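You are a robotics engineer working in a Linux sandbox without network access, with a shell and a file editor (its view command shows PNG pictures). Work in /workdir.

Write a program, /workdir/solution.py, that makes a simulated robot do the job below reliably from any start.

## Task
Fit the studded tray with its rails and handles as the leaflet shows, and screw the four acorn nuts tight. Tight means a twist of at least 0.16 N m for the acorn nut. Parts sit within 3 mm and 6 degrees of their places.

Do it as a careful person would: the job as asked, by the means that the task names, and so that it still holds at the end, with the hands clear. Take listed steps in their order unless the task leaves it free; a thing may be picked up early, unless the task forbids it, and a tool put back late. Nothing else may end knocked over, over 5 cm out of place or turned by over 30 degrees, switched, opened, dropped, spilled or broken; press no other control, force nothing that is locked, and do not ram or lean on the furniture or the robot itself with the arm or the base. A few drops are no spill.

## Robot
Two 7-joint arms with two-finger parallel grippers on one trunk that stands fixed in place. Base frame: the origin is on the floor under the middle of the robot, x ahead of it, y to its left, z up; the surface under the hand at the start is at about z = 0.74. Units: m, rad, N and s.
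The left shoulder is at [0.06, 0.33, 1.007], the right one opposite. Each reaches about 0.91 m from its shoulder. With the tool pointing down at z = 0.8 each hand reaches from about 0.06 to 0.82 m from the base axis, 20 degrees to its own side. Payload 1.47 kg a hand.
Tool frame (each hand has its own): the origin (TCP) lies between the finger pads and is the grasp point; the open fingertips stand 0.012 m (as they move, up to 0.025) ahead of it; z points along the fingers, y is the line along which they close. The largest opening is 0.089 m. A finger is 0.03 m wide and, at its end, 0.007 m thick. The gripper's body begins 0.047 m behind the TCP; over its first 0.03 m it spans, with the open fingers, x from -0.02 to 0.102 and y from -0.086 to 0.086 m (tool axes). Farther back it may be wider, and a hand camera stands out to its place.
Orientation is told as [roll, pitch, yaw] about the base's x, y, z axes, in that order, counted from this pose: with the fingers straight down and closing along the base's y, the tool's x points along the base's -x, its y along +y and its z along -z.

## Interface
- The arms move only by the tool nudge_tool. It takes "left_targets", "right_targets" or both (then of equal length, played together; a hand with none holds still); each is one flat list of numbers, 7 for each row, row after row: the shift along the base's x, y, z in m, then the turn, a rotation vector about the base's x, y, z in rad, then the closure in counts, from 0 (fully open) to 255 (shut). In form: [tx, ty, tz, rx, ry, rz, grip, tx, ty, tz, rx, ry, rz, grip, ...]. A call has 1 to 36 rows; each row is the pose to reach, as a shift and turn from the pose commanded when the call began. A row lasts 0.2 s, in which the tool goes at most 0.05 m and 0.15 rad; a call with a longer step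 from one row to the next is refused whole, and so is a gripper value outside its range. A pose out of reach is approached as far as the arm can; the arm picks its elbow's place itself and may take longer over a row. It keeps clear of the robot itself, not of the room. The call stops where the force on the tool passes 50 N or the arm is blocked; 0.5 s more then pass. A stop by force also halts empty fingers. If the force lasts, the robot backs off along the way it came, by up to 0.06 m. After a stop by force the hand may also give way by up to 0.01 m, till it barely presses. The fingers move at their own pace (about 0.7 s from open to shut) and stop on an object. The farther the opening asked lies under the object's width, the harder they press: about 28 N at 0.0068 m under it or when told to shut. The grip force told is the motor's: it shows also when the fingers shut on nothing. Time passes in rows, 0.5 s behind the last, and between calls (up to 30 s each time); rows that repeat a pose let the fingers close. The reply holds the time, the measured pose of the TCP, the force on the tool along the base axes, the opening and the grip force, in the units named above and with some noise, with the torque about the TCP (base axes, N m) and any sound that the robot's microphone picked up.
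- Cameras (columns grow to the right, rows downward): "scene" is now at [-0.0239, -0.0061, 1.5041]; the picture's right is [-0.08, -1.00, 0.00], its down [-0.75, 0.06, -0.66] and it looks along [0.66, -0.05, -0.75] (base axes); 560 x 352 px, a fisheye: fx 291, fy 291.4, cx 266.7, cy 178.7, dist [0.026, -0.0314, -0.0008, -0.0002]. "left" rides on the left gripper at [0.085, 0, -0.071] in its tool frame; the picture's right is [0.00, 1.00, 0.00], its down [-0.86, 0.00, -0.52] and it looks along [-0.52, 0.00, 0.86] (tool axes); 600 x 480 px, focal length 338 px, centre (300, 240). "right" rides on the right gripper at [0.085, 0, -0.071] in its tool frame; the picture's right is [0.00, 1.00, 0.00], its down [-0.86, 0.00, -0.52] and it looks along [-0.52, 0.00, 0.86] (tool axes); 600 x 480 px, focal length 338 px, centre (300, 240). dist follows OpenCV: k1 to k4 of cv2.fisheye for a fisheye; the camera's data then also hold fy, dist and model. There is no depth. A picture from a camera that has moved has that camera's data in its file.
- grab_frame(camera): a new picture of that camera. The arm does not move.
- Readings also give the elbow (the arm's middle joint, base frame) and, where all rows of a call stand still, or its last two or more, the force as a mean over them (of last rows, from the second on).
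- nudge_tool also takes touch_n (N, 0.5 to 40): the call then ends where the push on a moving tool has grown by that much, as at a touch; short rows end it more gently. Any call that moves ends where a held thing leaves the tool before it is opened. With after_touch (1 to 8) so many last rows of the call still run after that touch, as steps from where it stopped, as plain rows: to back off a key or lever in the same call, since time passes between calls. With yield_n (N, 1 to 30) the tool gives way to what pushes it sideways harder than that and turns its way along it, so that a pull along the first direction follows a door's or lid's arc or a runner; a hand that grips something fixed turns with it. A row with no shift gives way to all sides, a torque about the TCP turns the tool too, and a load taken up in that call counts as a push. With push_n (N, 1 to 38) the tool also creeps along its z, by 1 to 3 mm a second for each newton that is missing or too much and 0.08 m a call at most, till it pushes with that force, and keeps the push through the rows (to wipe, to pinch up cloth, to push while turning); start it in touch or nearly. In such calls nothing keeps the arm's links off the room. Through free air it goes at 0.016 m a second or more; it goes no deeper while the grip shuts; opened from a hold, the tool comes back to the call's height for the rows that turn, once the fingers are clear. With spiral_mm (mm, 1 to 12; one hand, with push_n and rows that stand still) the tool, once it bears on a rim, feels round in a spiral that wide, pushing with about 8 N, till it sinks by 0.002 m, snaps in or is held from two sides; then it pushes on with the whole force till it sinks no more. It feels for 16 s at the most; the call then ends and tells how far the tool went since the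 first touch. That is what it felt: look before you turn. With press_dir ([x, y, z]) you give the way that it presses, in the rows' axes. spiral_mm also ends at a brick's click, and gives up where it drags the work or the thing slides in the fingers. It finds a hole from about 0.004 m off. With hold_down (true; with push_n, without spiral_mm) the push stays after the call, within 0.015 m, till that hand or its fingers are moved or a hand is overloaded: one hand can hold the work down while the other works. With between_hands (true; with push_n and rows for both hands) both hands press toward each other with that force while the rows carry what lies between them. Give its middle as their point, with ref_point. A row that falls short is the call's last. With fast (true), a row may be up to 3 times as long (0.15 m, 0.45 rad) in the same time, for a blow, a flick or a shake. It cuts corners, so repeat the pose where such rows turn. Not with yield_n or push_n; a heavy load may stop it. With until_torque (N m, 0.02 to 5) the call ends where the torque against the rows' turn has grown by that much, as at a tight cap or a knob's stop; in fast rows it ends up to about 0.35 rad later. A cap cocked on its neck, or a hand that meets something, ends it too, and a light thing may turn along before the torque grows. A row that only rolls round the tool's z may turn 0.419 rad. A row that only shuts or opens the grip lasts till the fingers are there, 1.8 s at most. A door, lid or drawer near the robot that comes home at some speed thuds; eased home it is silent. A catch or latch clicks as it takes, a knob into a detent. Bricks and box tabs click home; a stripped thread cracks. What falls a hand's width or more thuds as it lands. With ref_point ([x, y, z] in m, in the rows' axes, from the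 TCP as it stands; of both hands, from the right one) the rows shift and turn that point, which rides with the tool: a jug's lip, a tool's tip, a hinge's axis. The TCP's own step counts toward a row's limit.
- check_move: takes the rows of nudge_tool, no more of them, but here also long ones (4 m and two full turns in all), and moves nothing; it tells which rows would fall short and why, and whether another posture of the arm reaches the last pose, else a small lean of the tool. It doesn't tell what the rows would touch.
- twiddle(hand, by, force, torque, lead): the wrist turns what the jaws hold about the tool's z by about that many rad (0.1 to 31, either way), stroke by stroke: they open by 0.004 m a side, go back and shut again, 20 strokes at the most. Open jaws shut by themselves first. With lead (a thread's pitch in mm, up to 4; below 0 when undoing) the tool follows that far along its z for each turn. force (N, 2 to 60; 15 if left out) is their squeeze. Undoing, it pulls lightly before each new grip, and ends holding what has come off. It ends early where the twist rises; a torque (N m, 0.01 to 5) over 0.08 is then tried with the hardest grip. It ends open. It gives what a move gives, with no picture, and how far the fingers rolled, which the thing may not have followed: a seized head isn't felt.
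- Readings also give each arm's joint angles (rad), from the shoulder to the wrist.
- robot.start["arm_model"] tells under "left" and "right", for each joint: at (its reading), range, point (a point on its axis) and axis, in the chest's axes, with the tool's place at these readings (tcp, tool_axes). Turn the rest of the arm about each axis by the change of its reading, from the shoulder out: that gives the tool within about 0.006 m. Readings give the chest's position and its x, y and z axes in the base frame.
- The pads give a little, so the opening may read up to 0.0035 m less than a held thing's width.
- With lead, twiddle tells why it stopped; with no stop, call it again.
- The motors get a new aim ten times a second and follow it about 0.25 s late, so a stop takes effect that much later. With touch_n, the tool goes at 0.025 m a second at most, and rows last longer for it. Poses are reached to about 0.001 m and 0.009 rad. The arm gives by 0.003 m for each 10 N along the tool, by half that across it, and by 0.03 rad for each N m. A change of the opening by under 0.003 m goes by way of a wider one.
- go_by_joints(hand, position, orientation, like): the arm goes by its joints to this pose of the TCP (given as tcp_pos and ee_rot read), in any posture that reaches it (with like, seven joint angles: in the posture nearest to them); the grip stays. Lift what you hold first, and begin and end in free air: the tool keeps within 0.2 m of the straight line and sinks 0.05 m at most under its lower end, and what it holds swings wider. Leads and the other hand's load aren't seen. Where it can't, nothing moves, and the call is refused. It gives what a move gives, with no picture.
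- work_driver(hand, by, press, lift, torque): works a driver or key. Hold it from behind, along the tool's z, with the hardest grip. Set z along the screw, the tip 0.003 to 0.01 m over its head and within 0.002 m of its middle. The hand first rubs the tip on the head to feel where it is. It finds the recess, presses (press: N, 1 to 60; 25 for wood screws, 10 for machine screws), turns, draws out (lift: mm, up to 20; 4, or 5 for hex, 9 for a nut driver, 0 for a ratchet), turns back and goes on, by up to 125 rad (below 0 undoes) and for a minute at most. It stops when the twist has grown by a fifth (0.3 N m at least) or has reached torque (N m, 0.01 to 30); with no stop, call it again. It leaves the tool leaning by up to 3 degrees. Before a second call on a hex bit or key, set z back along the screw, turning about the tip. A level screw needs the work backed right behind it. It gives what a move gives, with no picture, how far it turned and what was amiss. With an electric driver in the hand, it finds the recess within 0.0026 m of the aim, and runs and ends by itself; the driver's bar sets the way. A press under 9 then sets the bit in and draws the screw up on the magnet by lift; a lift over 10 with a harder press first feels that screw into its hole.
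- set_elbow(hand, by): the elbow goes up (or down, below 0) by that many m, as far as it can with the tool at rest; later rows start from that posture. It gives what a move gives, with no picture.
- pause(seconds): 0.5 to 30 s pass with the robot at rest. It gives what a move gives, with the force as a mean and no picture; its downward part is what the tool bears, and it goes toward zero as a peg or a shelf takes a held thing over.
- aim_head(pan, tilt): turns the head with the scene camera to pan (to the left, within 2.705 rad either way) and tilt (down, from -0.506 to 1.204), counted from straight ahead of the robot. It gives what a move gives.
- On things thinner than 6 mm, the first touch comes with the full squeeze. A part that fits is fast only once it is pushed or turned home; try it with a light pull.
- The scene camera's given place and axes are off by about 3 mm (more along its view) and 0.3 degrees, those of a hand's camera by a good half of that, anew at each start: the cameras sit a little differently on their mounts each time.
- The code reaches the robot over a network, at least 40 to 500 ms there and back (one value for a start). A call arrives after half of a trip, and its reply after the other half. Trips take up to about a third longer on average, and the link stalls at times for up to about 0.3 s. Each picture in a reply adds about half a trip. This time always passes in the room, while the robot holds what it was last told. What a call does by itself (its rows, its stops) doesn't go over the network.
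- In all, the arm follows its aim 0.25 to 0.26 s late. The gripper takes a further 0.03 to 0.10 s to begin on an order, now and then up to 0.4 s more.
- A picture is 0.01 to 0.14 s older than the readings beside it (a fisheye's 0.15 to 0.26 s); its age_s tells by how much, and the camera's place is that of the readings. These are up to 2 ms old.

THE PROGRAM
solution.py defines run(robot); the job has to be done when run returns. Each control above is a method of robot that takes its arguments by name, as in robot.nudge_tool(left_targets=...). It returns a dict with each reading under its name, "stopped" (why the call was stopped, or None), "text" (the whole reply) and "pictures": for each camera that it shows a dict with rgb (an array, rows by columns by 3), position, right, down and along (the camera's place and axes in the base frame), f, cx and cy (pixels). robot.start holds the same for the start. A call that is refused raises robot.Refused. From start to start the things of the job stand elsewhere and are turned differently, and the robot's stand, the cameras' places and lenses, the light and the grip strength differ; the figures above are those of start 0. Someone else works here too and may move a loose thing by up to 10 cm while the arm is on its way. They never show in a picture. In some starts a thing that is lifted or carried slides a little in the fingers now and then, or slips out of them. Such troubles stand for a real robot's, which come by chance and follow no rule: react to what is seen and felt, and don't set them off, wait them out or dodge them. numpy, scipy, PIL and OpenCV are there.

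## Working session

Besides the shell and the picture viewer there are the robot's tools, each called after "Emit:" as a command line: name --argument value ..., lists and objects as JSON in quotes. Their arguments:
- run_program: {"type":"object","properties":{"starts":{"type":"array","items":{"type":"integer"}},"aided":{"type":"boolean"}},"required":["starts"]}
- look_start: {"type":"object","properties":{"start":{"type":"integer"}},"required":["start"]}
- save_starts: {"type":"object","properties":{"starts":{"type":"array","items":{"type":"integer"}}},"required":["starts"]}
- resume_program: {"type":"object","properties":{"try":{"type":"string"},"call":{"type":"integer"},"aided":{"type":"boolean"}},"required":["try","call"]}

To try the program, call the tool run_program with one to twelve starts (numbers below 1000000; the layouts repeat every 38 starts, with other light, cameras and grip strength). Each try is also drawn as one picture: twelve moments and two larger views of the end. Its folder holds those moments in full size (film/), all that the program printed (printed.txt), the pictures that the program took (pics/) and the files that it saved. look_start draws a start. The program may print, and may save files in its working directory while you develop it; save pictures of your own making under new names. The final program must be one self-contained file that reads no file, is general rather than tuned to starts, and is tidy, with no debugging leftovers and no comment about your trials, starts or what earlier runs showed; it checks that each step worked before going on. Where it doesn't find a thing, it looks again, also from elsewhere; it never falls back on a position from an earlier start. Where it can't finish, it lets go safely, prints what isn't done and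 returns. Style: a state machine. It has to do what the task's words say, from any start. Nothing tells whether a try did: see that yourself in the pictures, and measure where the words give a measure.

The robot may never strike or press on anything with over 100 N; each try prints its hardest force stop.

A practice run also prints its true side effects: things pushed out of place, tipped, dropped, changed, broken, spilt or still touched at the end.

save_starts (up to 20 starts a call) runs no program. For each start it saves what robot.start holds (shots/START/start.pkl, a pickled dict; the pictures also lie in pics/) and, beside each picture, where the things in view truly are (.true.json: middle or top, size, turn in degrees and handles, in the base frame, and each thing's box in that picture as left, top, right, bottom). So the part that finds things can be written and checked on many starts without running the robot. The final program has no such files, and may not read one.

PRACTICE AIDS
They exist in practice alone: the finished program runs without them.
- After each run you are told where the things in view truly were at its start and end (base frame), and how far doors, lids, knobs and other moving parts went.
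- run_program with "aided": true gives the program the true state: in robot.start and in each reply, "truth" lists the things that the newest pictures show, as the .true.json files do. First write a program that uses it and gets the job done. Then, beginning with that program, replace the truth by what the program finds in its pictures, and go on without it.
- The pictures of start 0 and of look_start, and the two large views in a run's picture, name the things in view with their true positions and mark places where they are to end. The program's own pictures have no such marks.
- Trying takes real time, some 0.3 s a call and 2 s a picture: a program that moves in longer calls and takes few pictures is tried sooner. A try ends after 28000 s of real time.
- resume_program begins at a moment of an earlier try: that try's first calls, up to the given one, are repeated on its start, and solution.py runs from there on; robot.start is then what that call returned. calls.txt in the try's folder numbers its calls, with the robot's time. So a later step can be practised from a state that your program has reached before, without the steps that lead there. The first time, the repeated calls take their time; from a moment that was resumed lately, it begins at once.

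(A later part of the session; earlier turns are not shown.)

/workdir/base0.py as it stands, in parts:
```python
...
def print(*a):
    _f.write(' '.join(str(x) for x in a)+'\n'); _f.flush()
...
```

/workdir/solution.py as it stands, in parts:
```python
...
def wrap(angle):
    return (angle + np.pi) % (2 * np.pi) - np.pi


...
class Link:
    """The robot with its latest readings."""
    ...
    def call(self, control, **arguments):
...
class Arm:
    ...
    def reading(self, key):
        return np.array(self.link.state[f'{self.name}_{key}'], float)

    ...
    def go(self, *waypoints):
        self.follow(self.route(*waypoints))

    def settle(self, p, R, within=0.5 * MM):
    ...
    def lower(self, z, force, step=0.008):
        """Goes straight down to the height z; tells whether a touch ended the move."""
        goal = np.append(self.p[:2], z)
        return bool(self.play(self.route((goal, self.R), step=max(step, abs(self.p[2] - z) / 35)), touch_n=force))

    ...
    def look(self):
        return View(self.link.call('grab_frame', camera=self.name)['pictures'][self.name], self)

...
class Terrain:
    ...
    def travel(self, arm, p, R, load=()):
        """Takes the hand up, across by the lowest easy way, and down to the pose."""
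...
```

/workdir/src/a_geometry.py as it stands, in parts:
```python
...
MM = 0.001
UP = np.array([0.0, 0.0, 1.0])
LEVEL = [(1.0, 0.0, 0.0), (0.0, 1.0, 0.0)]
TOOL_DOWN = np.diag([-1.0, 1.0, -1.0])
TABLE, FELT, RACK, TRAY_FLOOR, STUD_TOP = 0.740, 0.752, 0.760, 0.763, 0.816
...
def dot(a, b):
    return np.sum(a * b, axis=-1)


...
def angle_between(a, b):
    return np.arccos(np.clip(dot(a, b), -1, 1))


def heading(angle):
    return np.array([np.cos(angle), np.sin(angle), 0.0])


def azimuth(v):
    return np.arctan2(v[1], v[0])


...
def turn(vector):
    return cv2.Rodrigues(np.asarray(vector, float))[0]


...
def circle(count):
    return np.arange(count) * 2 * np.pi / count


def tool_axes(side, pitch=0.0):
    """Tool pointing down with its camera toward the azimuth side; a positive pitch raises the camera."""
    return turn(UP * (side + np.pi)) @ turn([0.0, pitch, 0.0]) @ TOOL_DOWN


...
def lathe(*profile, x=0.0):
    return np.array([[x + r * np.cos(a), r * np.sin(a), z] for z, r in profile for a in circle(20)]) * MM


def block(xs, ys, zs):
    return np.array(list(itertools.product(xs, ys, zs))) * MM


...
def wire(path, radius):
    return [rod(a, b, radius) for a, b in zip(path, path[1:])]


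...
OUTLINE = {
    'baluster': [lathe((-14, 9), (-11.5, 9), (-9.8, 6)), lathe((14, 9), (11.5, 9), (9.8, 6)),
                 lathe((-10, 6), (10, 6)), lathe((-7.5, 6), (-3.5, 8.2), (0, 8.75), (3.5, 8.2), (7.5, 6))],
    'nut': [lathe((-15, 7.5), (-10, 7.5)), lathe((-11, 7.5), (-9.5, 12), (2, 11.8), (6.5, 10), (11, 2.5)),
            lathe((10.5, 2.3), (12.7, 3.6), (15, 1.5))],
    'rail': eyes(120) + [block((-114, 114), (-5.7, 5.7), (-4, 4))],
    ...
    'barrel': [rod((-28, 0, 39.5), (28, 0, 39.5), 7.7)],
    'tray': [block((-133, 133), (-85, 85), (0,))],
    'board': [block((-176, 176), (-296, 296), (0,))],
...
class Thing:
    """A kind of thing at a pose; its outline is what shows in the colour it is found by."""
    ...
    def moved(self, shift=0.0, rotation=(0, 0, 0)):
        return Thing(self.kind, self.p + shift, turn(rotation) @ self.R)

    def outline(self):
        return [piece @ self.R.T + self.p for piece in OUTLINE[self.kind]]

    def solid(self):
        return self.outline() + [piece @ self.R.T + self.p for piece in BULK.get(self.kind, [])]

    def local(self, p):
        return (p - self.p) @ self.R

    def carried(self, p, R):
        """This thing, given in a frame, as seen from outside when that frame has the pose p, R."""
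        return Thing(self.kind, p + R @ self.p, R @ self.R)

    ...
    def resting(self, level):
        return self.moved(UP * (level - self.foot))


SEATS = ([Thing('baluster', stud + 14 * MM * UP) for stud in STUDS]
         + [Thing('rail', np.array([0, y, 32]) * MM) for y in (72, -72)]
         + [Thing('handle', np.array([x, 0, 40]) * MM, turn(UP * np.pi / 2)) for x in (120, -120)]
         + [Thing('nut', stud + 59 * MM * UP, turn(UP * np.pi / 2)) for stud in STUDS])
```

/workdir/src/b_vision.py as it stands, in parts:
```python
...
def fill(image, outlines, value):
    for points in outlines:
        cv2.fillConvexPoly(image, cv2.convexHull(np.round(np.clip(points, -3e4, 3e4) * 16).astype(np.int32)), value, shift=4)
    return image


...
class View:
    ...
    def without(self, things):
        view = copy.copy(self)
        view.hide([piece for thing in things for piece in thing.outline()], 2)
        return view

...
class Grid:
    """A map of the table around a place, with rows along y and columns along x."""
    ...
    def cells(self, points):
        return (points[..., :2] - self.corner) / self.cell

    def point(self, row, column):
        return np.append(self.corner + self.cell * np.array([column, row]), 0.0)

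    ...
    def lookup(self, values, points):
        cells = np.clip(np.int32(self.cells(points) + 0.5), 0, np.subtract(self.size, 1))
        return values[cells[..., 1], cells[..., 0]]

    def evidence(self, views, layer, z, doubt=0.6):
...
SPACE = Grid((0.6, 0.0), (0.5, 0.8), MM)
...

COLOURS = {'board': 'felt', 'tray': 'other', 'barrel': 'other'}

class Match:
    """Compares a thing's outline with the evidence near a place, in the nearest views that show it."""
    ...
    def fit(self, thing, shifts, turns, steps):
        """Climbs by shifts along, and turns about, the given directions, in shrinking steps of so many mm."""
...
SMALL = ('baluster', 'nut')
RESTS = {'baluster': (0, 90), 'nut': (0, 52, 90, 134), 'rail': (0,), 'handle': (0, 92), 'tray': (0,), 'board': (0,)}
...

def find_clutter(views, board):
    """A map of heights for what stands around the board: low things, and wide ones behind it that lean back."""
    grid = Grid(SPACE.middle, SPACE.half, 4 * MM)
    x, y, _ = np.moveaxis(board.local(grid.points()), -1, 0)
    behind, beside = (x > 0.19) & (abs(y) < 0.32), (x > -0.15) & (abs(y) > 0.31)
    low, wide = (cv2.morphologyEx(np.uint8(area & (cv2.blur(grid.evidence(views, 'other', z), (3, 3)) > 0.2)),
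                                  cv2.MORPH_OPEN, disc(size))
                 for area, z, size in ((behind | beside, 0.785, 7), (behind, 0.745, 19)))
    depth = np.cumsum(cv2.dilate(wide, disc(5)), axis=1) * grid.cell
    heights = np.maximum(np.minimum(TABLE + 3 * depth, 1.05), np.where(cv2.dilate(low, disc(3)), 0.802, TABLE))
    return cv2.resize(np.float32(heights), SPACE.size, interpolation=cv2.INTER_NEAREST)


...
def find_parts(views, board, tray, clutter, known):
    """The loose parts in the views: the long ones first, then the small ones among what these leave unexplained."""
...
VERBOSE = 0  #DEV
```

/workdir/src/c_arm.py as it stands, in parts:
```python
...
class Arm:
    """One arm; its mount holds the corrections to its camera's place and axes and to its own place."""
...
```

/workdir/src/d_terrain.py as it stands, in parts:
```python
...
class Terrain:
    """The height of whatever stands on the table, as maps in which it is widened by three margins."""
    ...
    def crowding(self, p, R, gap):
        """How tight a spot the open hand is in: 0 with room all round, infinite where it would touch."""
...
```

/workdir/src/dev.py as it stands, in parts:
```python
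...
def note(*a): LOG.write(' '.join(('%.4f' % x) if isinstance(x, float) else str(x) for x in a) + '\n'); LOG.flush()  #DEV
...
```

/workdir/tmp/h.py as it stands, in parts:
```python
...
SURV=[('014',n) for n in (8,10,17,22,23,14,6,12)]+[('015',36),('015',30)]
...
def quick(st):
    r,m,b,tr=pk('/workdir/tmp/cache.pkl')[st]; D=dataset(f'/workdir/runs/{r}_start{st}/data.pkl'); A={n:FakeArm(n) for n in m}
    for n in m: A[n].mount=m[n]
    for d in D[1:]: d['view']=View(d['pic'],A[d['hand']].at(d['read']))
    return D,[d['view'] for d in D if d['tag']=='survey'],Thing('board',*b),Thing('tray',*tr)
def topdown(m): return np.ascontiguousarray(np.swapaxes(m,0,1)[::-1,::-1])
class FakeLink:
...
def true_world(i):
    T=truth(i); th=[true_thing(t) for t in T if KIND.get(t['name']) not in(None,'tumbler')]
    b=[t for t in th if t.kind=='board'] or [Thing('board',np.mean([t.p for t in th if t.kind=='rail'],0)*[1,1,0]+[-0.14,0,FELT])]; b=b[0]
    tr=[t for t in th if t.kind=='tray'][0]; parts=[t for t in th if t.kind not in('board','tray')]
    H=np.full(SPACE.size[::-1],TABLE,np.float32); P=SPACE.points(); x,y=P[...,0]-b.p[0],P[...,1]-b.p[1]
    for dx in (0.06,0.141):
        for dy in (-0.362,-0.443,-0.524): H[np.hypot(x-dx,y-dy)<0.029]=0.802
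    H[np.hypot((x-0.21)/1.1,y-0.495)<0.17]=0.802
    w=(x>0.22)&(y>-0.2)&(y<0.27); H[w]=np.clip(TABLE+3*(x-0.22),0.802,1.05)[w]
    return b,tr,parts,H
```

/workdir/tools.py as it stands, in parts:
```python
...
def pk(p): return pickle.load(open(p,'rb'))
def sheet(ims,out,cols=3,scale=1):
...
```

View /workdir/tmp/a.png

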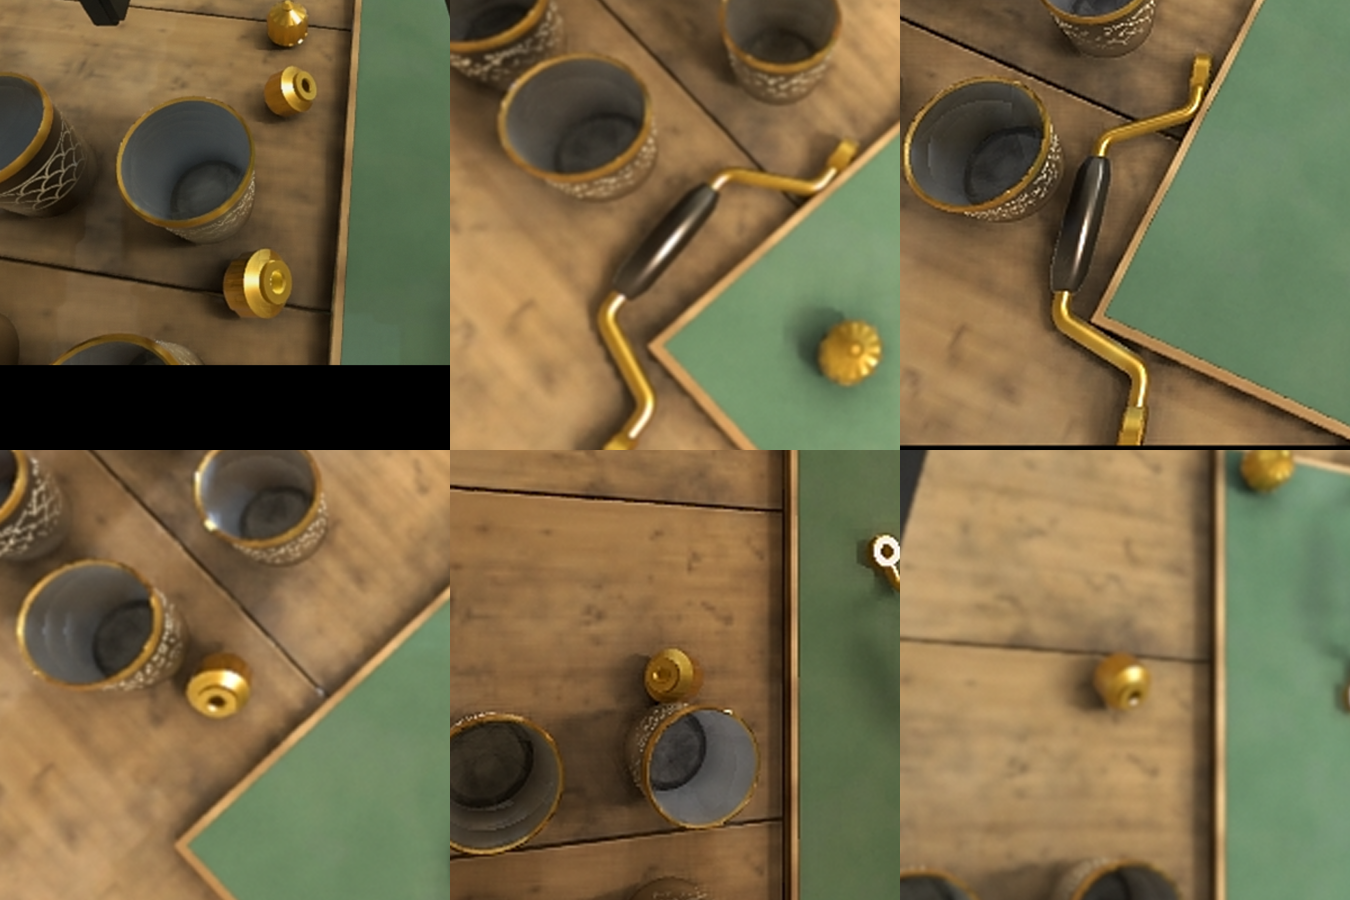

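```bash
cd /workdir && export OMP_NUM_THREADS=1 && cat > src/e_planner.py <<'EOF'


# ---------------------------------------------------------------- choosing grips and places

Hold = collections.namedtuple('Hold', 'middle half width rolls slopes', defaults=((0,), (0,)))
Grip = collections.namedtuple('Grip', 'held merit lean width')
Goal = collections.namedtuple('Goal', 'thing merit seat')
Plan = collections.namedtuple('Plan', 'merit arm gap grip source goal')

HOLDS = {'baluster': Hold((0, 0, 0), (0, 0, 12.7), 17.5),
         'rail': Hold((0, 0, 0), (12, 0, 0), 12),
         'handle': Hold((0, 0, 39.5), (14, 0, 0), 15.5, (0, 0.25, 0.5, 1.2, 1.4, 1.6)),
         'nut': Hold((0, 0, -2.5), (0, 0, 5.5), 25)}
TIGHT_SPOT_HOLDS = {'baluster': Hold((0, 0, 0), (6, 0, 0), 28, (np.pi / 2,)),
                    'rail': Hold((70, 0, 0), (12, 0, 0), 12),
                    'handle': Hold((45, 0, 18), (-5, 0, 11), 6, (1.3, 1.57, 1.85), (1.15, 1.15 - np.pi)),
                    'nut': Hold((0, 0, -2), (0, 0, 0), 27, (0.4, 0.8))}
SWING = 0.6


@functools.lru_cache
def grips(kind, hold):
    """The ways to have a part between the pads, each with the part's pose in the tool frame."""
    middle, half = np.multiply(hold[:2], MM)
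    pitches = np.arange(-16, 17) * 0.15 if kind in SMALL else np.arange(-4, 5) * 0.2
    found = []
    for slope, pitch, roll in itertools.product(hold.slopes, pitches, {sign * roll for roll in hold.rolls for sign in (1, -1)}):
        R = (turn([0, slope, 0]) @ turn([roll, 0, 0]) @ turn([0, pitch, 0]) @ TOOL_DOWN).T
        for depth, offset in itertools.product((0.5, 2, 3.5, 5, 6.5, 8, 11), (0,) if slope else (0, 4, -4, 8, -8)):
            place = np.array([offset, 0, 25 - depth]) * MM
            contacts = (place + np.outer((-1, 0, 1), R @ half)) / MM
            inset = np.median(np.minimum(25 - contacts[:, 2], 15 - abs(contacts[:, 0])))
            if inset > (0.4 if kind in SMALL and not roll else 3):
                merit = 0.2 * min(inset, 7 if kind == 'handle' else 5) - 0.02 * (abs(offset) + depth) - 0.5 * np.hypot(pitch, roll)
                found.append(Grip(Thing(kind, place - R @ middle, R), merit, (pitch, roll), hold.width * MM))
    return found


def screwing_grips():
    """The shallow, nearly straight grips that leave the fingertips above the handle's eye."""
    return [grip._replace(merit=-8 * abs(grip.lean[0])) for grip in grips('nut', HOLDS['nut'])
            if abs(grip.lean[0]) < 0.35 and abs(grip.held.local(25 * MM * UP) + 3 * MM * UP).max() < MM]


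def twins(thing, count=24):
    """The poses in which a thing looks the same."""
    spins = circle(count if thing.kind in SMALL else 2)
    return [Thing(thing.kind, thing.p, thing.R @ turn(UP * spin)) for spin in spins]


def sources(part):
    """The poses that a loose part may be taken to have; a rail rolls square as the pads close on it."""
    rolls = {'baluster': (0, np.pi), 'rail': (0, 0.1, -0.1, 0.2, -0.2, 0.3, -0.3, 0.4, -0.4)}.get(part.kind, (0,))
    return [Goal(Thing(part.kind, twin.p, twin.R @ turn([roll, 0, 0])), -4 * abs(roll) * (part.kind == 'rail'), None)
            for twin in twins(part) for roll in rolls]


def seat_goals(tray, seats):
    """Poses on the studs; a baluster may be let go above its seat, a nut is rated in the middle of a stroke."""
    goals = []
    for seat in seats:
        thing = SEATS[seat].carried(tray.p, tray.R)
        for lift in (0, 0.012, 0.025) if thing.kind == 'baluster' else (0,):
            goals += [Goal(twin, -30 * lift, seat) for twin in twins(thing.moved(UP * lift), 2 if thing.kind == 'nut' else 16)]
    return goals


def better_ways(part):
    """Rated ways to set a part down, none of them worse than how it lies; from a slight tilt it rights itself."""
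    tilts = {0: 0, 12: -0.5, 22: -1.5} if part.kind in SMALL else {0: 0, 7: -1}
    tilts.update({tilt: -3 - tilt / 50 for tilt in RESTS[part.kind][1:] if np.radians(tilt + 10) < part.tilt})
    return [(turn(np.radians([sign * tilt, 0, 0] if part.kind not in SMALL else [0, sign * tilt, 0])), merit)
            for tilt, merit in tilts.items() for sign in ((1, -1) if tilt else (1,))]


def rest_goals(kind, ways, terrain, board, arms):
    """Poses on free spots of the felt, the roomier and the better in reach of both arms the better."""
    grid = Grid(board.p, (0.2, 0.32), 4 * MM)
    points = grid.points() + FELT * UP
    free = np.all(np.abs(board.local(points)[..., :2]) < [0.2, 0.32], axis=-1) & (SPACE.lookup(terrain.tight, points) < FELT + MM)
    room = cv2.distanceTransform(np.uint8(free), cv2.DIST_L2, 5) * grid.cell
    shared = np.minimum(*(arm.ease(points + 0.08 * UP, tool_axes(0)) for arm in arms))
    merit = 25 * np.minimum(room, 0.06) + np.clip(shared, -2, 0.6)
    merit[(room < 0.022) | np.any(np.abs(board.local(points)[..., :2]) > [0.155, 0.275], axis=-1)] = -np.inf
    shapes = [(Thing(kind, 0 * UP, turn(UP * yaw) @ R).resting(0), rating) for R, rating in ways for yaw in circle(12)]
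    bodies = [np.vstack([np.linspace(piece[0], piece[-1], 12) for piece in shape.solid()] + shape.solid()) for shape, _ in shapes]
    goals = []
    while merit.max() > -np.inf and len(goals) < 6 * len(shapes):
        cell = np.unravel_index(merit.argmax(), merit.shape)
        goals += [Goal(shape.moved(points[cell]), merit[cell] + rating, None) for (shape, rating), body in zip(shapes, bodies)
                  if np.all(np.abs(SPACE.lookup(terrain.wide, body + points[cell]) - FELT) < MM)]
        merit[np.linalg.norm(points - points[cell], axis=-1) < 0.05] = -np.inf
    return goals


def best_goals(arm, terrain, gap, options, goals, luck):
    """For each grip the merit of the best goal that the hand can get to, and that goal."""
    merit = np.array([goal.merit for goal in goals]) + luck * np.random.rand(len(options), len(goals))
    R = np.array([goal.thing.R for goal in goals]) @ np.array([grip.held.R.T for grip in options])[:, None]
    places = np.array([goal.thing.p for goal in goals]) + 0 * merit[..., None]
    p = places - dot(R, np.array([grip.held.p for grip in options])[:, None, None])
    live = R[..., 2, 2] < -0.2
    screwing = goals[0].thing.kind == 'nut' and goals[0].seat is not None
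    ease = np.ones_like(merit)
    for swing, lift in ((SWING, 0.04), (-SWING, 0)) if screwing else ((0, 0), (0, 0.07)):
        swung = turn(swing * UP)
        ease[live] = np.minimum(ease[live], arm.ease(places[live] + (p - places)[live] @ swung.T + lift * UP, swung @ R[live]))
        live &= ease > 0
    merit = np.where(live, merit + np.minimum(ease, 0.7), -np.inf)
    best, chosen = np.full(len(options), -np.inf), np.zeros(len(options), int)
    while True:
        rows = np.flatnonzero(merit.max(axis=1) > best)
        if not len(rows):
            return best, [goals[k] for k in chosen]
        columns = merit[rows].argmax(axis=1)
        rated = merit[rows, columns] - terrain.crowding(p[rows, columns], R[rows, columns], gap)
        chosen[rows] = np.where(rated > best[rows], columns, chosen[rows])
        best[rows], merit[rows, columns] = np.maximum(best[rows], rated), -np.inf


def plan_move(part, options, goals, arms, terrain, luck):
    """The best way for one of the arms, the first if it does as well, to take the part to one of the goals."""
    plans = []
    for spare in (8 * MM, 4 * MM):
        gap = options[0].width + spare
        for preference, arm in enumerate(arms if goals and not plans else ()):
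            merits, starts = best_goals(arm, terrain, gap, options, sources(part), luck)
            picks = sorted(((merit + grip.merit - 0.2 * preference, grip, start.thing)
                            for merit, grip, start in zip(merits, options, starts) if merit > -np.inf), key=lambda pick: -pick[0])
            for k in range(0, len(picks), 60):
                if picks[k][0] + max(goal.merit for goal in goals) + 0.7 > max([plan.merit for plan in plans], default=-np.inf):
                    ends = zip(*best_goals(arm, terrain, gap, [grip for _, grip, _ in picks[k:k + 60]], goals, luck))
                    plans += [Plan(merit + more, arm, gap, grip, start, goal)
                              for (merit, grip, start), (more, goal) in zip(picks[k:], ends) if more > -np.inf]
    return max(plans, key=lambda plan: plan.merit, default=None)


def plan_step(part, seats, board, tray, arms, terrain, luck):
    """A move to a seat; failing that, to a better way up or a better place; failing that, out of a tight spot."""
    kind, plan = part.kind, None
    plain = grips(kind, HOLDS[kind])
    if seats and (kind != 'nut' or part.tilt < 0.1):
        plan = plan_move(part, screwing_grips() if kind == 'nut' else plain, seat_goals(tray, seats), arms, terrain, luck)
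    if not plan:
        plan = plan_move(part, plain, rest_goals(kind, better_ways(part), terrain, board, arms), arms, terrain, luck)
    for options in plain, grips(kind, TIGHT_SPOT_HOLDS[kind]):
        if not plan:
            goals = rest_goals(kind, [(source.thing.R, 0) for source in sources(part)], terrain, board, arms)
            plan = plan_move(part, options, goals, arms, terrain, luck)
    return plan
EOF
cat > tmp/t8.py <<'EOF'
exec(open('/workdir/tmp/h.py').read())
L=FakeLink(); arms=[Arm(L,'left'),Arm(L,'right')]
def real_world(st):
    import os
    f=f'/workdir/tmp/world{st}.pkl'
    if not os.path.exists(f):
        D,S,b,tr=quick(st); H=find_clutter(S,b); P=find_parts(S,b,tr,H,[])
        pickle.dump(([(t.kind,t.p,t.R) for t in [b,tr]+P],np.float16(H-TABLE)),open(f,'wb'))
    T,H=pk(f); T=[Thing(*t) for t in T]; return T[0],T[1],T[2:],np.float32(H)+np.float32(TABLE)
for i in eval(sys.argv[1]):
    b,tr,parts,H=(real_world if len(sys.argv)>2 else true_world)(i); done=[]; out=[]; t0=time.time()
    for kind in ('baluster','rail','handle','nut'):
        todo=sorted([p for p in parts if p.kind==kind],key=lambda p:(-round(p.tilt),p.p[0] if kind=='rail' else 0))
        for part in todo:
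            parts.remove(part); s='%s%d'%(kind[0],np.degrees(part.tilt))
            for step in range(5):
                ter=Terrain(H,[b,tr]+parts+[SEATS[k].carried(tr.p,tr.R) for k in done])
                seats=[k for k,x in enumerate(SEATS) if x.kind==kind and k not in done]
                pl=plan_step(part,seats,b,tr,arms,ter,0.01)
                if pl is None: s+=' FAIL'; done.append(seats[0]); break
                roll=angle_between(pl.source.R[:,2],part.R[:,2]) if kind=='rail' else pl.grip.lean[1]
                s+=':%s'%pl.arm.name[0]+('p%.2f'%pl.grip.lean[0] if abs(pl.grip.lean[0])>0.01 else '')+('r%.1f'%roll if abs(roll)>0.01 else '')+('!' if pl.gap<pl.grip.width+0.007 else '')+('T' if abs(pl.grip.width-HOLDS[kind].width*MM)>1e-4 else '')
                if pl.goal.seat is not None:
                    done.append(pl.goal.seat); s+='^'*int(pl.goal.merit<0); break
                t=pl.goal.thing; s+='>%d'%round(np.degrees(t.tilt))
                if t.tilt>0.5:
                    a=t.R[:,2]; part=t if kind not in SMALL else Thing(kind,t.p,turn(UP*azimuth(a))@turn([0,t.tilt,0]))
                else: part=Thing(kind,t.p,np.eye(3) if kind in SMALL else turn(UP*azimuth(t.R[:,0]))).resting(FELT)
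            else: s+=' LOOP'; done.append(seats[0])
            if len(s)>4 and not(kind=='baluster' and part.tilt<0.1 and '>' not in s and '!' not in s): out.append(s)
    print(i,'%.0fs'%(time.time()-t0),'  '.join(out),flush=True)
EOF
(python tmp/t8.py "[8,10,17,22,23]" r > tmp/o0 2>&1 &  python tmp/t8.py "[6,36,14,12,30]" r > tmp/o1 2>&1; wait); cat tmp/o0 tmp/o1
```

```text
8 8s h92 FAIL
10 6s r0:lp0.20  r0:lp-0.20r0.1  h92 FAIL
17 8s b90:lp1.05^  b90:lp0.90^  h0:rp-0.60r-0.2  n134:rp1.95>52:lp0.30>0:r
22 9s b90:rp0.90^  b90:lp1.20^  r0:rr0.3  r0 FAIL  n90:lp-0.45>0:l  n0:rp-0.15>0:lp0.15
23 6s b90:lp1.05^  r0:lp-0.20  h0:lr0.2  n134:rp1.95>52:lp0.30>0:l
6 11s r0:lr0.2  r0:lr0.3  h0:lp0.20r-0.2  n134:rp-2.40r-0.8T>134:lp1.95>52:lp-0.45>0:l  n0:lp0.15
36 8s r0:rp0.40  r0:rr0.3  n90:lp-0.45>0:l  n90 FAIL
14 9s r0:rr0.3  r0 FAIL  n134:rp1.65>22:l  n0:rp0.15>0:l
12 6s r0:lp-0.20  n134 FAIL
30 6s b90:lp1.35^  r0:lp0.20r0.1  n134:rp1.65>22:l
```

```bash
cd /workdir && export OMP_NUM_THREADS=1 && cat > tmp/t9.py <<'EOF'
exec(open('/workdir/tmp/h.py').read())
L=FakeLink(); arms=[Arm(L,'left'),Arm(L,'right')]
def real_world(st):
    T,H=pk(f'/workdir/tmp/world{st}.pkl'); T=[Thing(*t) for t in T]; return T[0],T[1],T[2:],np.float32(H)+np.float32(TABLE)
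ims=[]
for st,P in ((8,[0.66,-0.2]),(10,[0.709,-0.276]),(36,[0.641,-0.38]),(12,[0.593,-0.404]),(22,[0.83,0]),(14,[0.83,0])):
    b,tr,parts,H=real_world(st); ter=Terrain(H,[b,tr]+parts)
    im=cv2.applyColorMap(np.uint8(np.clip((ter.tight-0.74)/0.12,0,1)*255),cv2.COLORMAP_VIRIDIS)[...,::-1].copy()
    D=pk(glob.glob(f'/workdir/runs/01[45]_start{st}/data.pkl')[0]); T={tuple(t['centre']) for d in D for t in d['truth'] if t['name']=='tumbler'}
    for c in T: cv2.circle(im,tuple(np.int32(SPACE.cells(np.array(c)))),24,(255,0,0),1)
    if P[1]==0: P=[p for p in parts if p.kind=='rail'][0].p; print(st,[p.p for p in parts if p.kind=='rail'],b.p,tr.p)
    u,v=np.int32(SPACE.cells(np.array(P))); h=110 if st not in(22,14) else 160
    ims.append(cv2.resize(topdown(im[v-h:v+h,u-h:u+h]),(440,440),interpolation=0))
sheet(ims,'/workdir/tmp/a.png',3)
EOF
python tmp/t9.py
```

```text
22 [array([ 0.7841, -0.0695,  0.764 ]), array([ 0.8279, -0.0688,  0.764 ])] [ 0.666 -0.069  0.752] [ 0.6356 -0.0696  0.763 ]
14 [array([ 0.7828, -0.0706,  0.764 ]), array([ 0.8273, -0.0704,  0.764 ])] [ 0.6645 -0.071   0.752 ] [ 0.5798 -0.0725  0.763 ]
```

View /workdir/tmp/a.png

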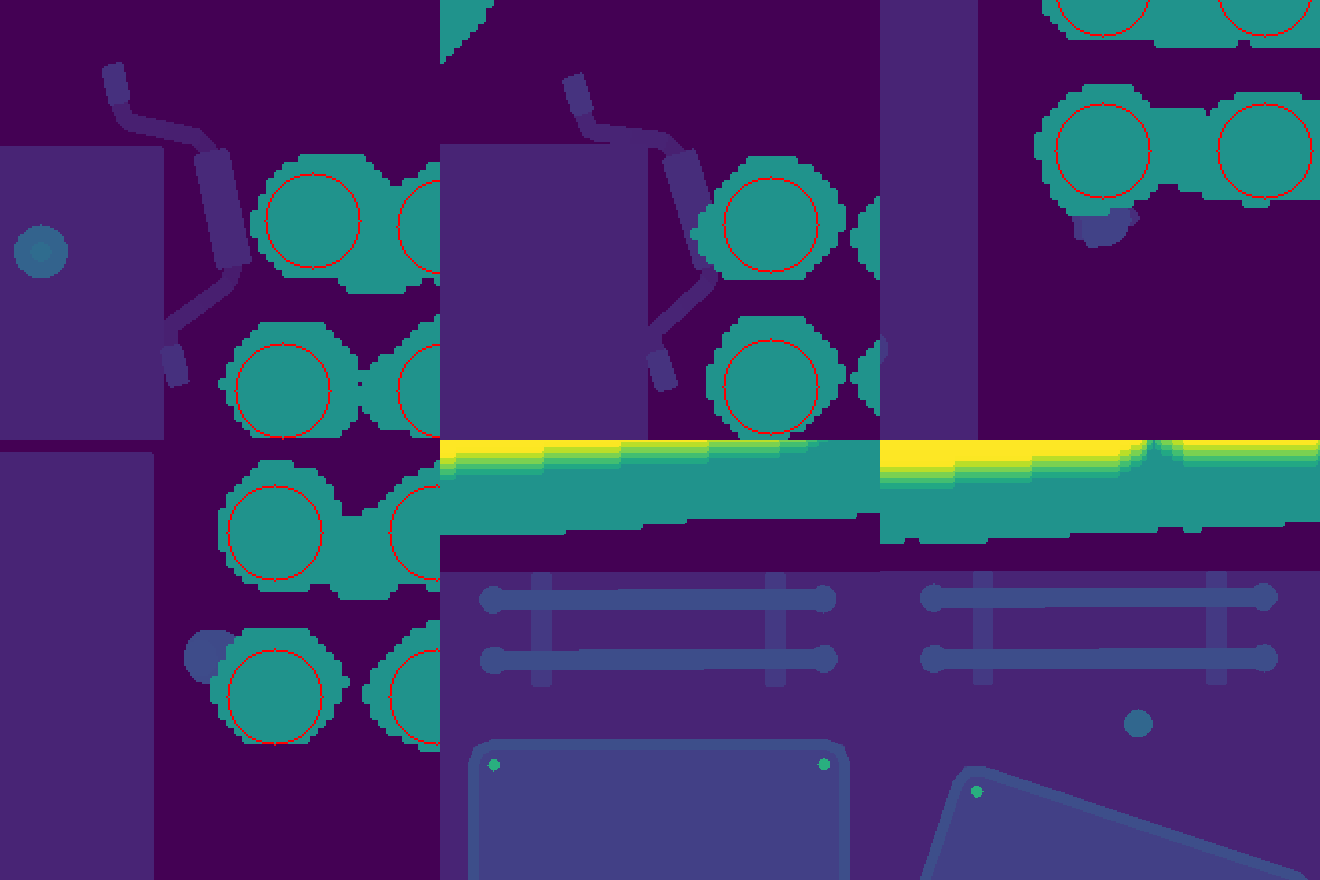

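```bash
cd /workdir && cat > src/test1.py <<'EOF'
def run(robot):
    link=Link(robot); L,A=Arm(link,'left'),Arm(link,'right'); ter=Terrain(TABLE,[])
    def rail(near):
        A.look(); t=[t for t in TRUTH[0] if t['name']=='side rail']; return min(t,key=lambda t:np.linalg.norm(np.array(t['centre'])-near))
    ter.travel(A,np.array([0.74,-0.07,0.87]),turn([0,-0.4,0])@tool_axes(-np.pi/2))
    c=np.array([0.783,-0.07,0.764])
    for roll in (0.25,0.35,0.45,0.6,0.7):
        t=rail(c); c=np.array(t['centre']); R=turn([0,-roll,0])@turn(UP*np.radians(wrap(2*np.radians(t['yaw']-90))/2*57.3))@tool_axes(-np.pi/2); p=c-R[:,2]*0.0195
        A.gap=0.022; A.go((p-R[:,2]*0.03,R)); A.settle(p-R[:,2]*0.01,R); A.settle(p,R); note('roll',roll,t['centre'],t['yaw'],t['tilt'],'ease',float(A.ease(p,R)),A.reading('contact_force'))
        A.grip(0.002); note('  w',A.width,A.reading('contact_force'))
        A.go((p+UP*0.03,R))
        for s in (0.5,3,10):
            link.call('pause',seconds=s); t=rail(c); note('  ',s,A.width,t['tilt'],t['yaw'],(np.array(t['centre'])-A.p)@A.R*1000)
        A.lower(p[2]-0.005,3); A.grip(0.022); A.go((p-R[:,2]*0.04,R))
EOF
cat src/[a-z]_*.py src/dev.py src/test1.py > solution.py
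```

```text
(no output)
```

Emit:
run_program --starts '[22]' --aided true

```text
start 22: the program ran to its end; ended at 247 s after 133 calls; force stops 0; side effects: none; picture: runs/016_start22/film.png
truly, at the start (base frame, m): studded tray middle [0.635, -0.07, 0.784], turned -90.0 degrees; brass baluster middle [0.459, 0.048, 0.749], turned -91.0 degrees; brass baluster middle [0.824, 0.138, 0.766], turned 9.0 degrees; brass baluster middle [0.46, 0.093, 0.749], turned -90.0 degrees; brass baluster middle [0.603, 0.257, 0.754], turned 9.0 degrees; side rail middle [0.783, -0.07, 0.764], turned -90.0 degrees; arched handle middle [0.539, 0.147, 0.776], turned -177.0 degrees; side rail middle [0.827, -0.07, 0.764], turned -90.0 degrees; arched handle middle [0.597, -0.335, 0.772], turned 71.0 degrees; acorn nut middle [0.46, -0.217, 0.752], turned 90.0 degrees; acorn nut middle [0.501, -0.057, 0.767], turned 104.0 degrees; acorn nut middle [0.493, -0.321, 0.767], turned -85.0 degrees; acorn nut middle [0.533, -0.394, 0.755], turned 100.0 degrees; green work board middle [0.665, -0.07, 0.75], turned -90.0 degrees
truly, at the end (base frame, m): studded tray middle [0.635, -0.07, 0.784], turned -90.0 degrees; brass baluster middle [0.459, 0.048, 0.749], turned -91.0 degrees; brass baluster middle [0.824, 0.138, 0.766], turned 9.0 degrees; brass baluster middle [0.46, 0.093, 0.749], turned -90.0 degrees; brass baluster middle [0.603, 0.257, 0.754], turned 9.0 degrees; side rail middle [0.781, -0.073, 0.764], turned -90.0 degrees; arched handle middle [0.539, 0.147, 0.776], turned -177.0 degrees; side rail middle [0.827, -0.07, 0.764], turned -90.0 degrees; arched handle middle [0.597, -0.335, 0.772], turned 71.0 degrees; acorn nut middle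 [0.46, -0.217, 0.752], turned 90.0 degrees; acorn nut middle [0.501, -0.057, 0.767], turned 104.0 degrees; acorn nut middle [0.533, -0.394, 0.755], turned 100.0 degrees; green work board middle [0.665, -0.07, 0.75], turned -90.0 degrees; gallery tray leaflet middle [1.009, -0.037, 0.873], turned -86.0 degrees; tumbler middle [0.725, -0.432, 0.769], turned -90.0 degrees; tumbler middle [0.806, -0.432, 0.769], turned -90.0 degrees
```

```bash
cd /workdir && ls runs/016_start22; cat runs/016_start22/log.txt | cut -c1-220
```

```text
calls.txt
film
film.png
log.txt
pics
printed.txt
solution.py
roll 0.2500 [0.783, -0.07, 0.764] -90.0000 0 ease 0.1048 [-1.5  0.1  1.3]
  w 0.0133 [-0.8 -0.1  0.1]
   0.5000 0.0133 0 -90.0000 [-0.2992  0.4183 18.6514]
   3 0.0133 0 -90.0000 [-0.1992  0.4183 18.6514]
   10 0.0133 0 -90.0000 [-0.1992  0.4183 18.6514]
   #27 nudge 55.4000 r [0.7783, -0.0699, 0.7822] F [0.0, 0.5, -0.3] T [0.0, 0.02, 0.01] w 0.0132 stopped in row 5 (right hand): the force on the tool changed by as much as was asked; the   
roll 0.3500 [0.783, -0.069, 0.764] -90.0000 0 ease 0.5214 [-1.1  0.6 -0.9]
  w 0.0137 [0.9 0.1 0.1]
   0.5000 0.0137 0 -90.0000 [-0.8798  0.5506 19.7259]
   3 0.0137 1 -90.0000 [-0.8798  0.5506 19.7259]
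   10 0.0137 1 -90.0000 [-0.8798  0.5506 19.7259]
   #54 nudge 104.6000 r [0.7773, -0.0687, 0.7824] F [-0.4, 0.7, -0.2] T [0.09, -0.03, 0.06] w 0.0137 stopped in row 5 (right hand): the force on the tool changed by as much as was asked; the   
roll 0.4500 [0.784, -0.068, 0.764] -90.0000 0 ease 0.5744 [ 1.5 -1.6  1. ]
  w 0.0141 [0.3 0.9 0.4]
   0.5000 0.0141 0 -90.0000 [ 1.7769 -0.2765 18.9622]
   3 0.0141 0 -90.0000 [ 1.7762 -0.3668 19.0053]
   10 0.0141 0 -90.0000 [ 1.7762 -0.3668 19.0053]
   #81 nudge 152.0000 r [0.7735, -0.0682, 0.7816] F [0.0, -0.4, -0.3] T [-0.03, 0.03, 0.03] w 0.0141 stopped in row 5 (right hand): the force on the tool changed by as much as was asked; the   
roll 0.6000 [0.782, -0.07, 0.764] -90.0000 0 ease -0.1047 [-9.4  3.3 11.4]
  w 0.0141 [-2.3  2.9  9.6]
   0.5000 0.0141 7 -90.0000 [-1.4544  0.3431 18.0778]
   3 0.0141 7 -90.0000 [-1.4549  0.3989 18.1608]
   10 0.0141 8 -90.0000 [-1.4549  0.3989 18.1608]
   #108 nudge 201.4000 r [0.7696, -0.0751, 0.7799] F [0.2, -0.5, 0.6] T [0.09, 0.01, -0.03] w 0.0141 stopped in row 4 (right hand): the force on the tool changed by as much as was asked; the   
roll 0.7000 [0.78, -0.074, 0.764] -90.0000 0 ease -0.2832 [-5.7 -0.6  7.5]
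  w 0.0145 [-3.   0.4  6.8]
   0.5000 0.0145 2 -90.0000 [-0.5315 -0.0738 19.2305]
   3 0.0145 2 -90.0000 [-0.5312 -0.1505 19.2947]
   10 0.0145 2 -90.0000 [-0.5312 -0.1505 19.2947]
   #131 nudge 244.1000 r [0.768, -0.0737, 0.7793] F [0.2, -0.1, 0.8] T [-0.05, -0.01, -0.03] w 0.0145 stopped in row 4 (right hand): the force on the tool changed by as much as was asked; the   
```

```bash
cd /workdir && export OMP_NUM_THREADS=1 && python - <<'EOF'
import re
def sub(f,a,b,n=1):
    s=open(f).read(); assert s.count(a)>=1,(f,a); open(f,'w').write(s.replace(a,b))
sub('src/e_planner.py',"'rail': Hold((0, 0, 0), (12, 0, 0), 12),","'rail': Hold((0, 0, 0), (12, 0, 0), 13, (0, 0.25, 0.35, 0.45)),")
sub('src/e_planner.py',"'rail': Hold((70, 0, 0), (12, 0, 0), 12),","'rail': Hold((55, 0, 0), (12, 0, 0), 13, (0, 0.25, 0.35, 0.45)),")
sub('src/e_planner.py','''    """The poses that a loose part may be taken to have; a rail rolls square as the pads close on it."""
    rolls = {'baluster': (0, np.pi), 'rail': (0, 0.1, -0.1, 0.2, -0.2, 0.3, -0.3, 0.4, -0.4)}.get(part.kind, (0,))
    return [Goal(Thing(part.kind, twin.p, twin.R @ turn([roll, 0, 0])), -4 * abs(roll) * (part.kind == 'rail'), None)
            for twin in twins(part) for roll in rolls]
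''','''    """The poses that a loose part may be taken to have; a baluster has no upper end."""
    return [Goal(Thing(part.kind, twin.p, twin.R @ turn([flip, 0, 0])), 0, None)
            for twin in twins(part) for flip in ((0, np.pi) if part.kind == 'baluster' else (0,))]
''')
sub('src/a_geometry.py',"    'tray': [block((-133","    'tumbler': [lathe((0, 18), (58, 24.5))],\n    'tray': [block((-133")
sub('src/b_vision.py',"'barrel': 'other'}","'barrel': 'other', 'tumbler': 'other'}")
sub('src/b_vision.py','''def find_clutter(views, board):
    """A map of heights for what stands around the board: low things, and wide ones behind it that lean back."""
    grid = Grid(SPACE.middle, SPACE.half, 4 * MM)
    x, y, _ = np.moveaxis(board.local(grid.points()), -1, 0)
    behind, beside = (x > 0.19) & (abs(y) < 0.32), (x > -0.15) & (abs(y) > 0.31)
''','''def find_tumblers(views, grid, area):
    """The round things of a tumbler's size in an area of the map."""
    radius = np.hypot(*np.mgrid[-11:12, -11:12]) * grid.cell
    inside, around = np.float32(radius < 0.023), np.float32(abs(radius - 0.037) < 0.006)
    kernel = inside / inside.sum() - around / around.sum()
    scores, tumblers = cv2.filter2D(grid.evidence(views, 'other', 0.785), -1, kernel) * area, []
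    while scores.max() > 0.75:
        row, column = np.unravel_index(scores.argmax(), scores.shape)
        guess = Thing('tumbler', grid.point(row, column) + TABLE * UP)
        tumblers.append(Match(views, guess, 0.015).fit(guess, LEVEL, [], (3, 1.5, 0.7)))
        print(round(scores.max(),2), round(tumblers[-1].cover,2), tumblers[-1].p) if VERBOSE else 0  #DEV
        cv2.circle(scores, (int(column), int(row)), 11, 0.0, -1)
    return [tumbler for tumbler in tumblers if tumbler.cover > 0.6]


def find_clutter(views, board):
    """A map of heights for what stands around the board: tumblers, low things, and wide ones behind it that lean back."""
    grid = Grid(SPACE.middle, SPACE.half, 4 * MM)
    x, y, _ = np.moveaxis(board.local(grid.points()), -1, 0)
    behind, beside = (x > 0.19) & (abs(y) < 0.32), (x > -0.15) & (abs(y) > 0.31)
    tumblers = find_tumblers(views, grid, beside)
    views = [view.without(tumblers) for view in views]
''')
sub('src/b_vision.py',"    return cv2.resize(np.float32(heights), SPACE.size, interpolation=cv2.INTER_NEAREST)","    heights = cv2.resize(np.float32(heights), SPACE.size, interpolation=cv2.INTER_NEAREST)\n    return fill(heights, [SPACE.cells(tumbler.outline()[0]) for tumbler in tumblers], 0.8)")
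EOF
cat > tmp/t10.py <<'EOF'
exec(open('/workdir/tmp/h.py').read())
ims=[]
for r,st in SURV:
    D,S,b,tr=quick(st); T={tuple(t['centre']) for d in D for t in d['truth'] if t['name']=='tumbler'}
    grid = Grid(SPACE.middle, SPACE.half, 4 * MM); x, y, _ = np.moveaxis(b.local(grid.points()), -1, 0)
    C=find_tumblers(S,grid,(x > -0.15) & (abs(y) > 0.31))
    print(st,len(T),' '.join('%.2f(%d,%d)'%(c.cover,*np.round(1000*min((c.p[:2]-t[:2] for t in T),key=np.linalg.norm))) for c in C))
    H=find_clutter(S,b); im=cv2.applyColorMap(np.uint8(np.clip((H-0.74)/0.12,0,1)*255),cv2.COLORMAP_VIRIDIS)[...,::-1].copy()
    for c in T: cv2.circle(im,tuple(np.int32(SPACE.cells(np.array(c)))),24,(255,0,0),1)
    u,v=np.int32(SPACE.cells(b.p+[0.08,-0.42,0])); ims.append(topdown(im[v-150:v+150,u-150:u+150]))
sheet(ims,'/workdir/tmp/a.png',5)
EOF
python tmp/t10.py
```

```text
8 5 0.87(1,-2) 0.77(3,-2) 0.82(0,-3) 0.88(0,-1) 0.85(1,1) 0.82(-1,-78)
10 4 0.77(2,2) 0.88(1,1) 0.86(0,3) 0.85(-1,-79) 0.86(1,5) 0.83(79,6)
17 4 0.77(1,-2) 0.85(2,2) 0.76(4,-1) 0.85(0,-78) 0.83(3,2) 0.82(77,7)
22 5 0.84(0,-2) 0.80(2,-2) 0.87(2,3) 0.85(-1,4) 0.80(-1,-72) 0.82(1,4) 0.61(-65,984)
23 4 0.82(0,-2) 0.81(2,-2) 0.90(1,-1) 0.84(-1,-78) 0.88(1,2) 0.82(78,6)
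14 5 0.85(0,-3) 0.80(2,-1) 0.89(0,2) 0.89(-2,1) 0.89(0,2) 0.85(-1,-75)
6 4 0.74(1,-2) 0.67(2,-4) 0.82(3,1) 0.81(-1,-78) 0.80(1,2) 0.76(79,7)
12 5 0.79(0,-2) 0.85(0,0) 0.72(3,-3) 0.84(2,0) 0.79(0,3) 0.73(-70,1040)
36 5 0.82(1,0) 0.87(-1,4) 0.77(1,-1) 0.89(-1,4) 0.83(0,4) 0.84(-3,-71)
30 5 0.74(-1,-4) 0.83(1,1) 0.68(2,-2) 0.77(2,-2) 0.82(-2,1) 0.80(-3,-75)
```

View /workdir/tmp/a.png

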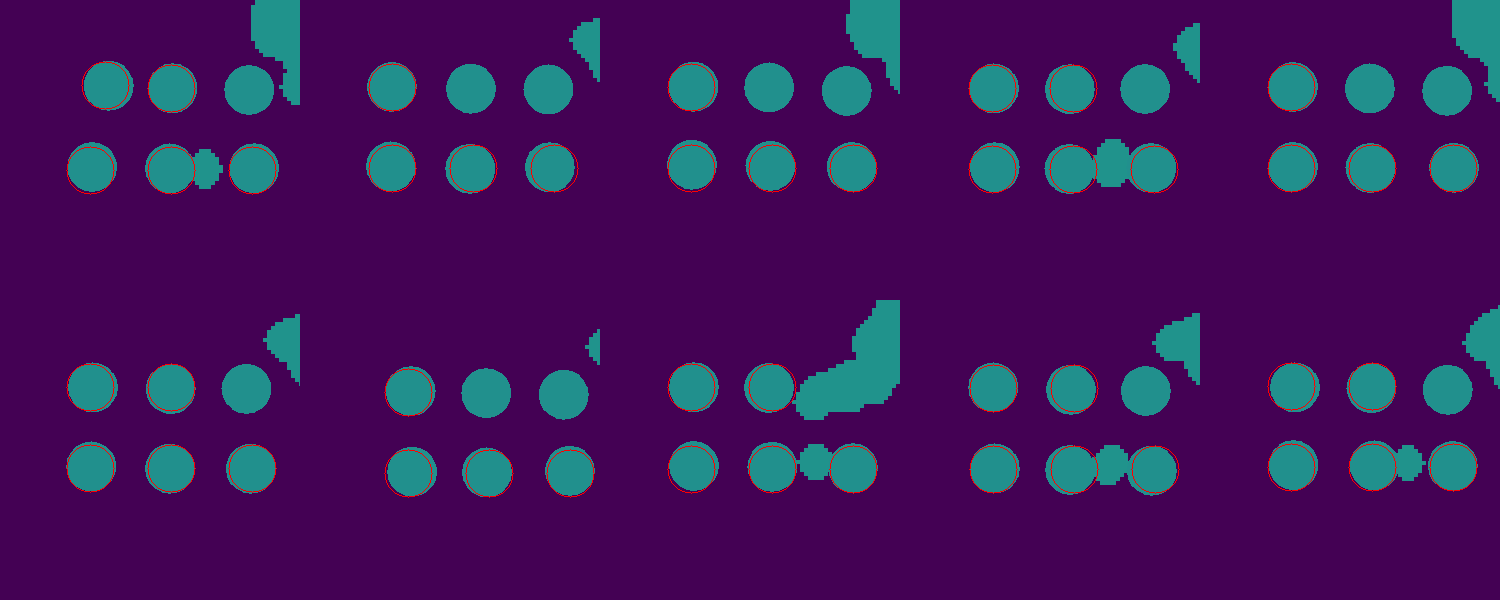

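```bash
cd /workdir && export OMP_NUM_THREADS=1 && cat > tmp/t10.py <<'EOF'
exec(open('/workdir/tmp/h.py').read())
OUTLINE['rim']=wire([23.3*heading(a)+57.5*UP for a in np.linspace(0,2*np.pi,13)],1.5)
for r,st in SURV:
    D,S,b,tr=quick(st); T={tuple(t['centre']) for d in D for t in d['truth'] if t['name']=='tumbler'}
    grid = Grid(SPACE.middle, SPACE.half, 4 * MM); x, y, _ = np.moveaxis(b.local(grid.points()), -1, 0)
    C=find_tumblers(S,grid,(x > -0.15) & (abs(y) > 0.31)); C.sort(key=lambda c:-c.p[1])
    C=[Match(S,Thing('rim',c.p),0.01).fit(Thing('rim',c.p),LEVEL,[],(2,1,0.5)) for c in C[:5]]
    print(st,len(T),' '.join('%.2f(%d,%d)'%(c.cover,*np.round(1000*min((c.p[:2]-t[:2] for t in T),key=np.linalg.norm))) for c in C))
EOF
python tmp/t10.py
```

```text
8 5 -0.39(0,1) -0.37(-1,1) -0.47(0,1) -0.27(-1,0) -0.02(80,0)
10 4 -0.47(-1,4) -0.35(0,3) -0.28(0,3) -0.34(0,-78) 0.02(79,3)
17 4 -0.55(-1,3) -0.47(-1,2) -0.37(0,-78) -0.45(1,3) -0.26(82,3)
22 5 -0.67(-64,984) -0.41(-1,1) -0.51(0,2) -0.50(-1,5) -0.29(-1,1)
23 4 -0.35(-2,1) -0.34(0,1) -0.22(-1,-78) -0.28(0,1) -0.22(77,4)
14 5 -0.28(-1,0) -0.26(-1,0) -0.26(-1,2) -0.25(-2,0) 0.25(79,0)
6 4 -0.41(-1,2) -0.54(0,2) -0.39(0,-79) -0.58(0,3) -0.11(81,2)
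12 5 -0.85(-64,1044) -0.52(-1,3) -0.59(1,4) -0.39(0,3) -0.37(0,2)
36 5 -0.20(-1,2) -0.43(-3,4) -0.29(0,3) -0.26(-1,3) 0.17(-2,-78)
30 5 -0.60(-2,1) -0.42(-2,0) -0.30(-1,1) -0.50(0,2) -0.12(79,0)
```

```bash
cd /workdir && export OMP_NUM_THREADS=1 && cat > tmp/sub.py <<'EOF'
def sub(f,a,b):
    f='/workdir/src/'+f; s=open(f).read(); assert s.count(a)==1,(f,s.count(a),a); open(f,'w').write(s.replace(a,b))
EOF
python - <<'EOF'
exec(open('tmp/sub.py').read())
sub('a_geometry.py',"    'tray': [block((-133","    'rim': wire([23.3 * heading(a) + 57.5 * UP for a in np.linspace(0, 2 * np.pi, 13)], 1.5),\n    'tray': [block((-133")
sub('b_vision.py','''        tumblers.append(Match(views, guess, 0.015).fit(guess, LEVEL, [], (3, 1.5, 0.7)))
        print(round(scores.max(),2), round(tumblers[-1].cover,2), tumblers[-1].p) if VERBOSE else 0  #DEV
        cv2.circle(scores, (int(column), int(row)), 11, 0.0, -1)
    return [tumbler for tumbler in tumblers if tumbler.cover > 0.6]
''','''        body = Match(views, guess, 0.015).fit(guess, LEVEL, [], (3, 1.5))
        if body.cover > 0.6:
            rim = Thing('rim', body.p)
            tumblers.append(Thing('tumbler', Match(views, rim, 0.01).fit(rim, LEVEL, [], (2, 1)).p))
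        cv2.circle(scores, (int(column), int(row)), 11, 0.0, -1)
    return tumblers
''')
s=open('tmp/t8.py').read().replace("roll=angle_between(pl.source.R[:,2],part.R[:,2]) if kind=='rail' else pl.grip.lean[1]","roll=pl.grip.lean[1]"); open('tmp/t8.py','w').write(s)
EOF
sed -i 's/<0.029\]=0.802/<0.0255]=0.8/' tmp/h.py
rm tmp/world*.pkl; (python tmp/t8.py "[8,10,17,22,23]" r > tmp/o0 2>&1 &  python tmp/t8.py "[6,36,14,12,30]" r > tmp/o1 2>&1; wait); cat tmp/o0 tmp/o1
```

```text
8 8s h92 FAIL
10 6s r0:lp-0.20  r0:lr-0.2  h92 FAIL
17 7s b90:lp1.05^  b90:lp0.90^  h0:rp0.60r0.2  h0:lr0.2  n134:rp1.95>52:lp0.30>0:l
22 7s b90:rp0.90^  b90:lp1.20^  r0:rr0.3  r0:rr-0.5  n90:lp-0.45>0:l  n0:rp-0.15>0:lp0.15
23 8s b90:lp1.05^  r0:lr-0.2  h0:lr0.2  n134:rp1.95>52:lp0.30>0:l
6 12s r0:lr-0.2  r0:lr-0.5  h0:lp0.20r-0.2  n134:rp-2.40r-0.8T>134:lp-1.65>52:lp0.60>0:l  n0:lp0.15
36 8s r0:lr0.3  r0:rr0.3  n90:lp-0.45>0:l  n90 FAIL
14 6s r0:rr0.3  r0:rr0.5  n134:rp1.65>22:l  n0:rp0.15>0:l
12 8s r0:lp-0.20  r0:lr-0.3  n134 FAIL
30 7s b90:lp1.35^  r0:lr0.2  n134:rp1.65>22:l
```

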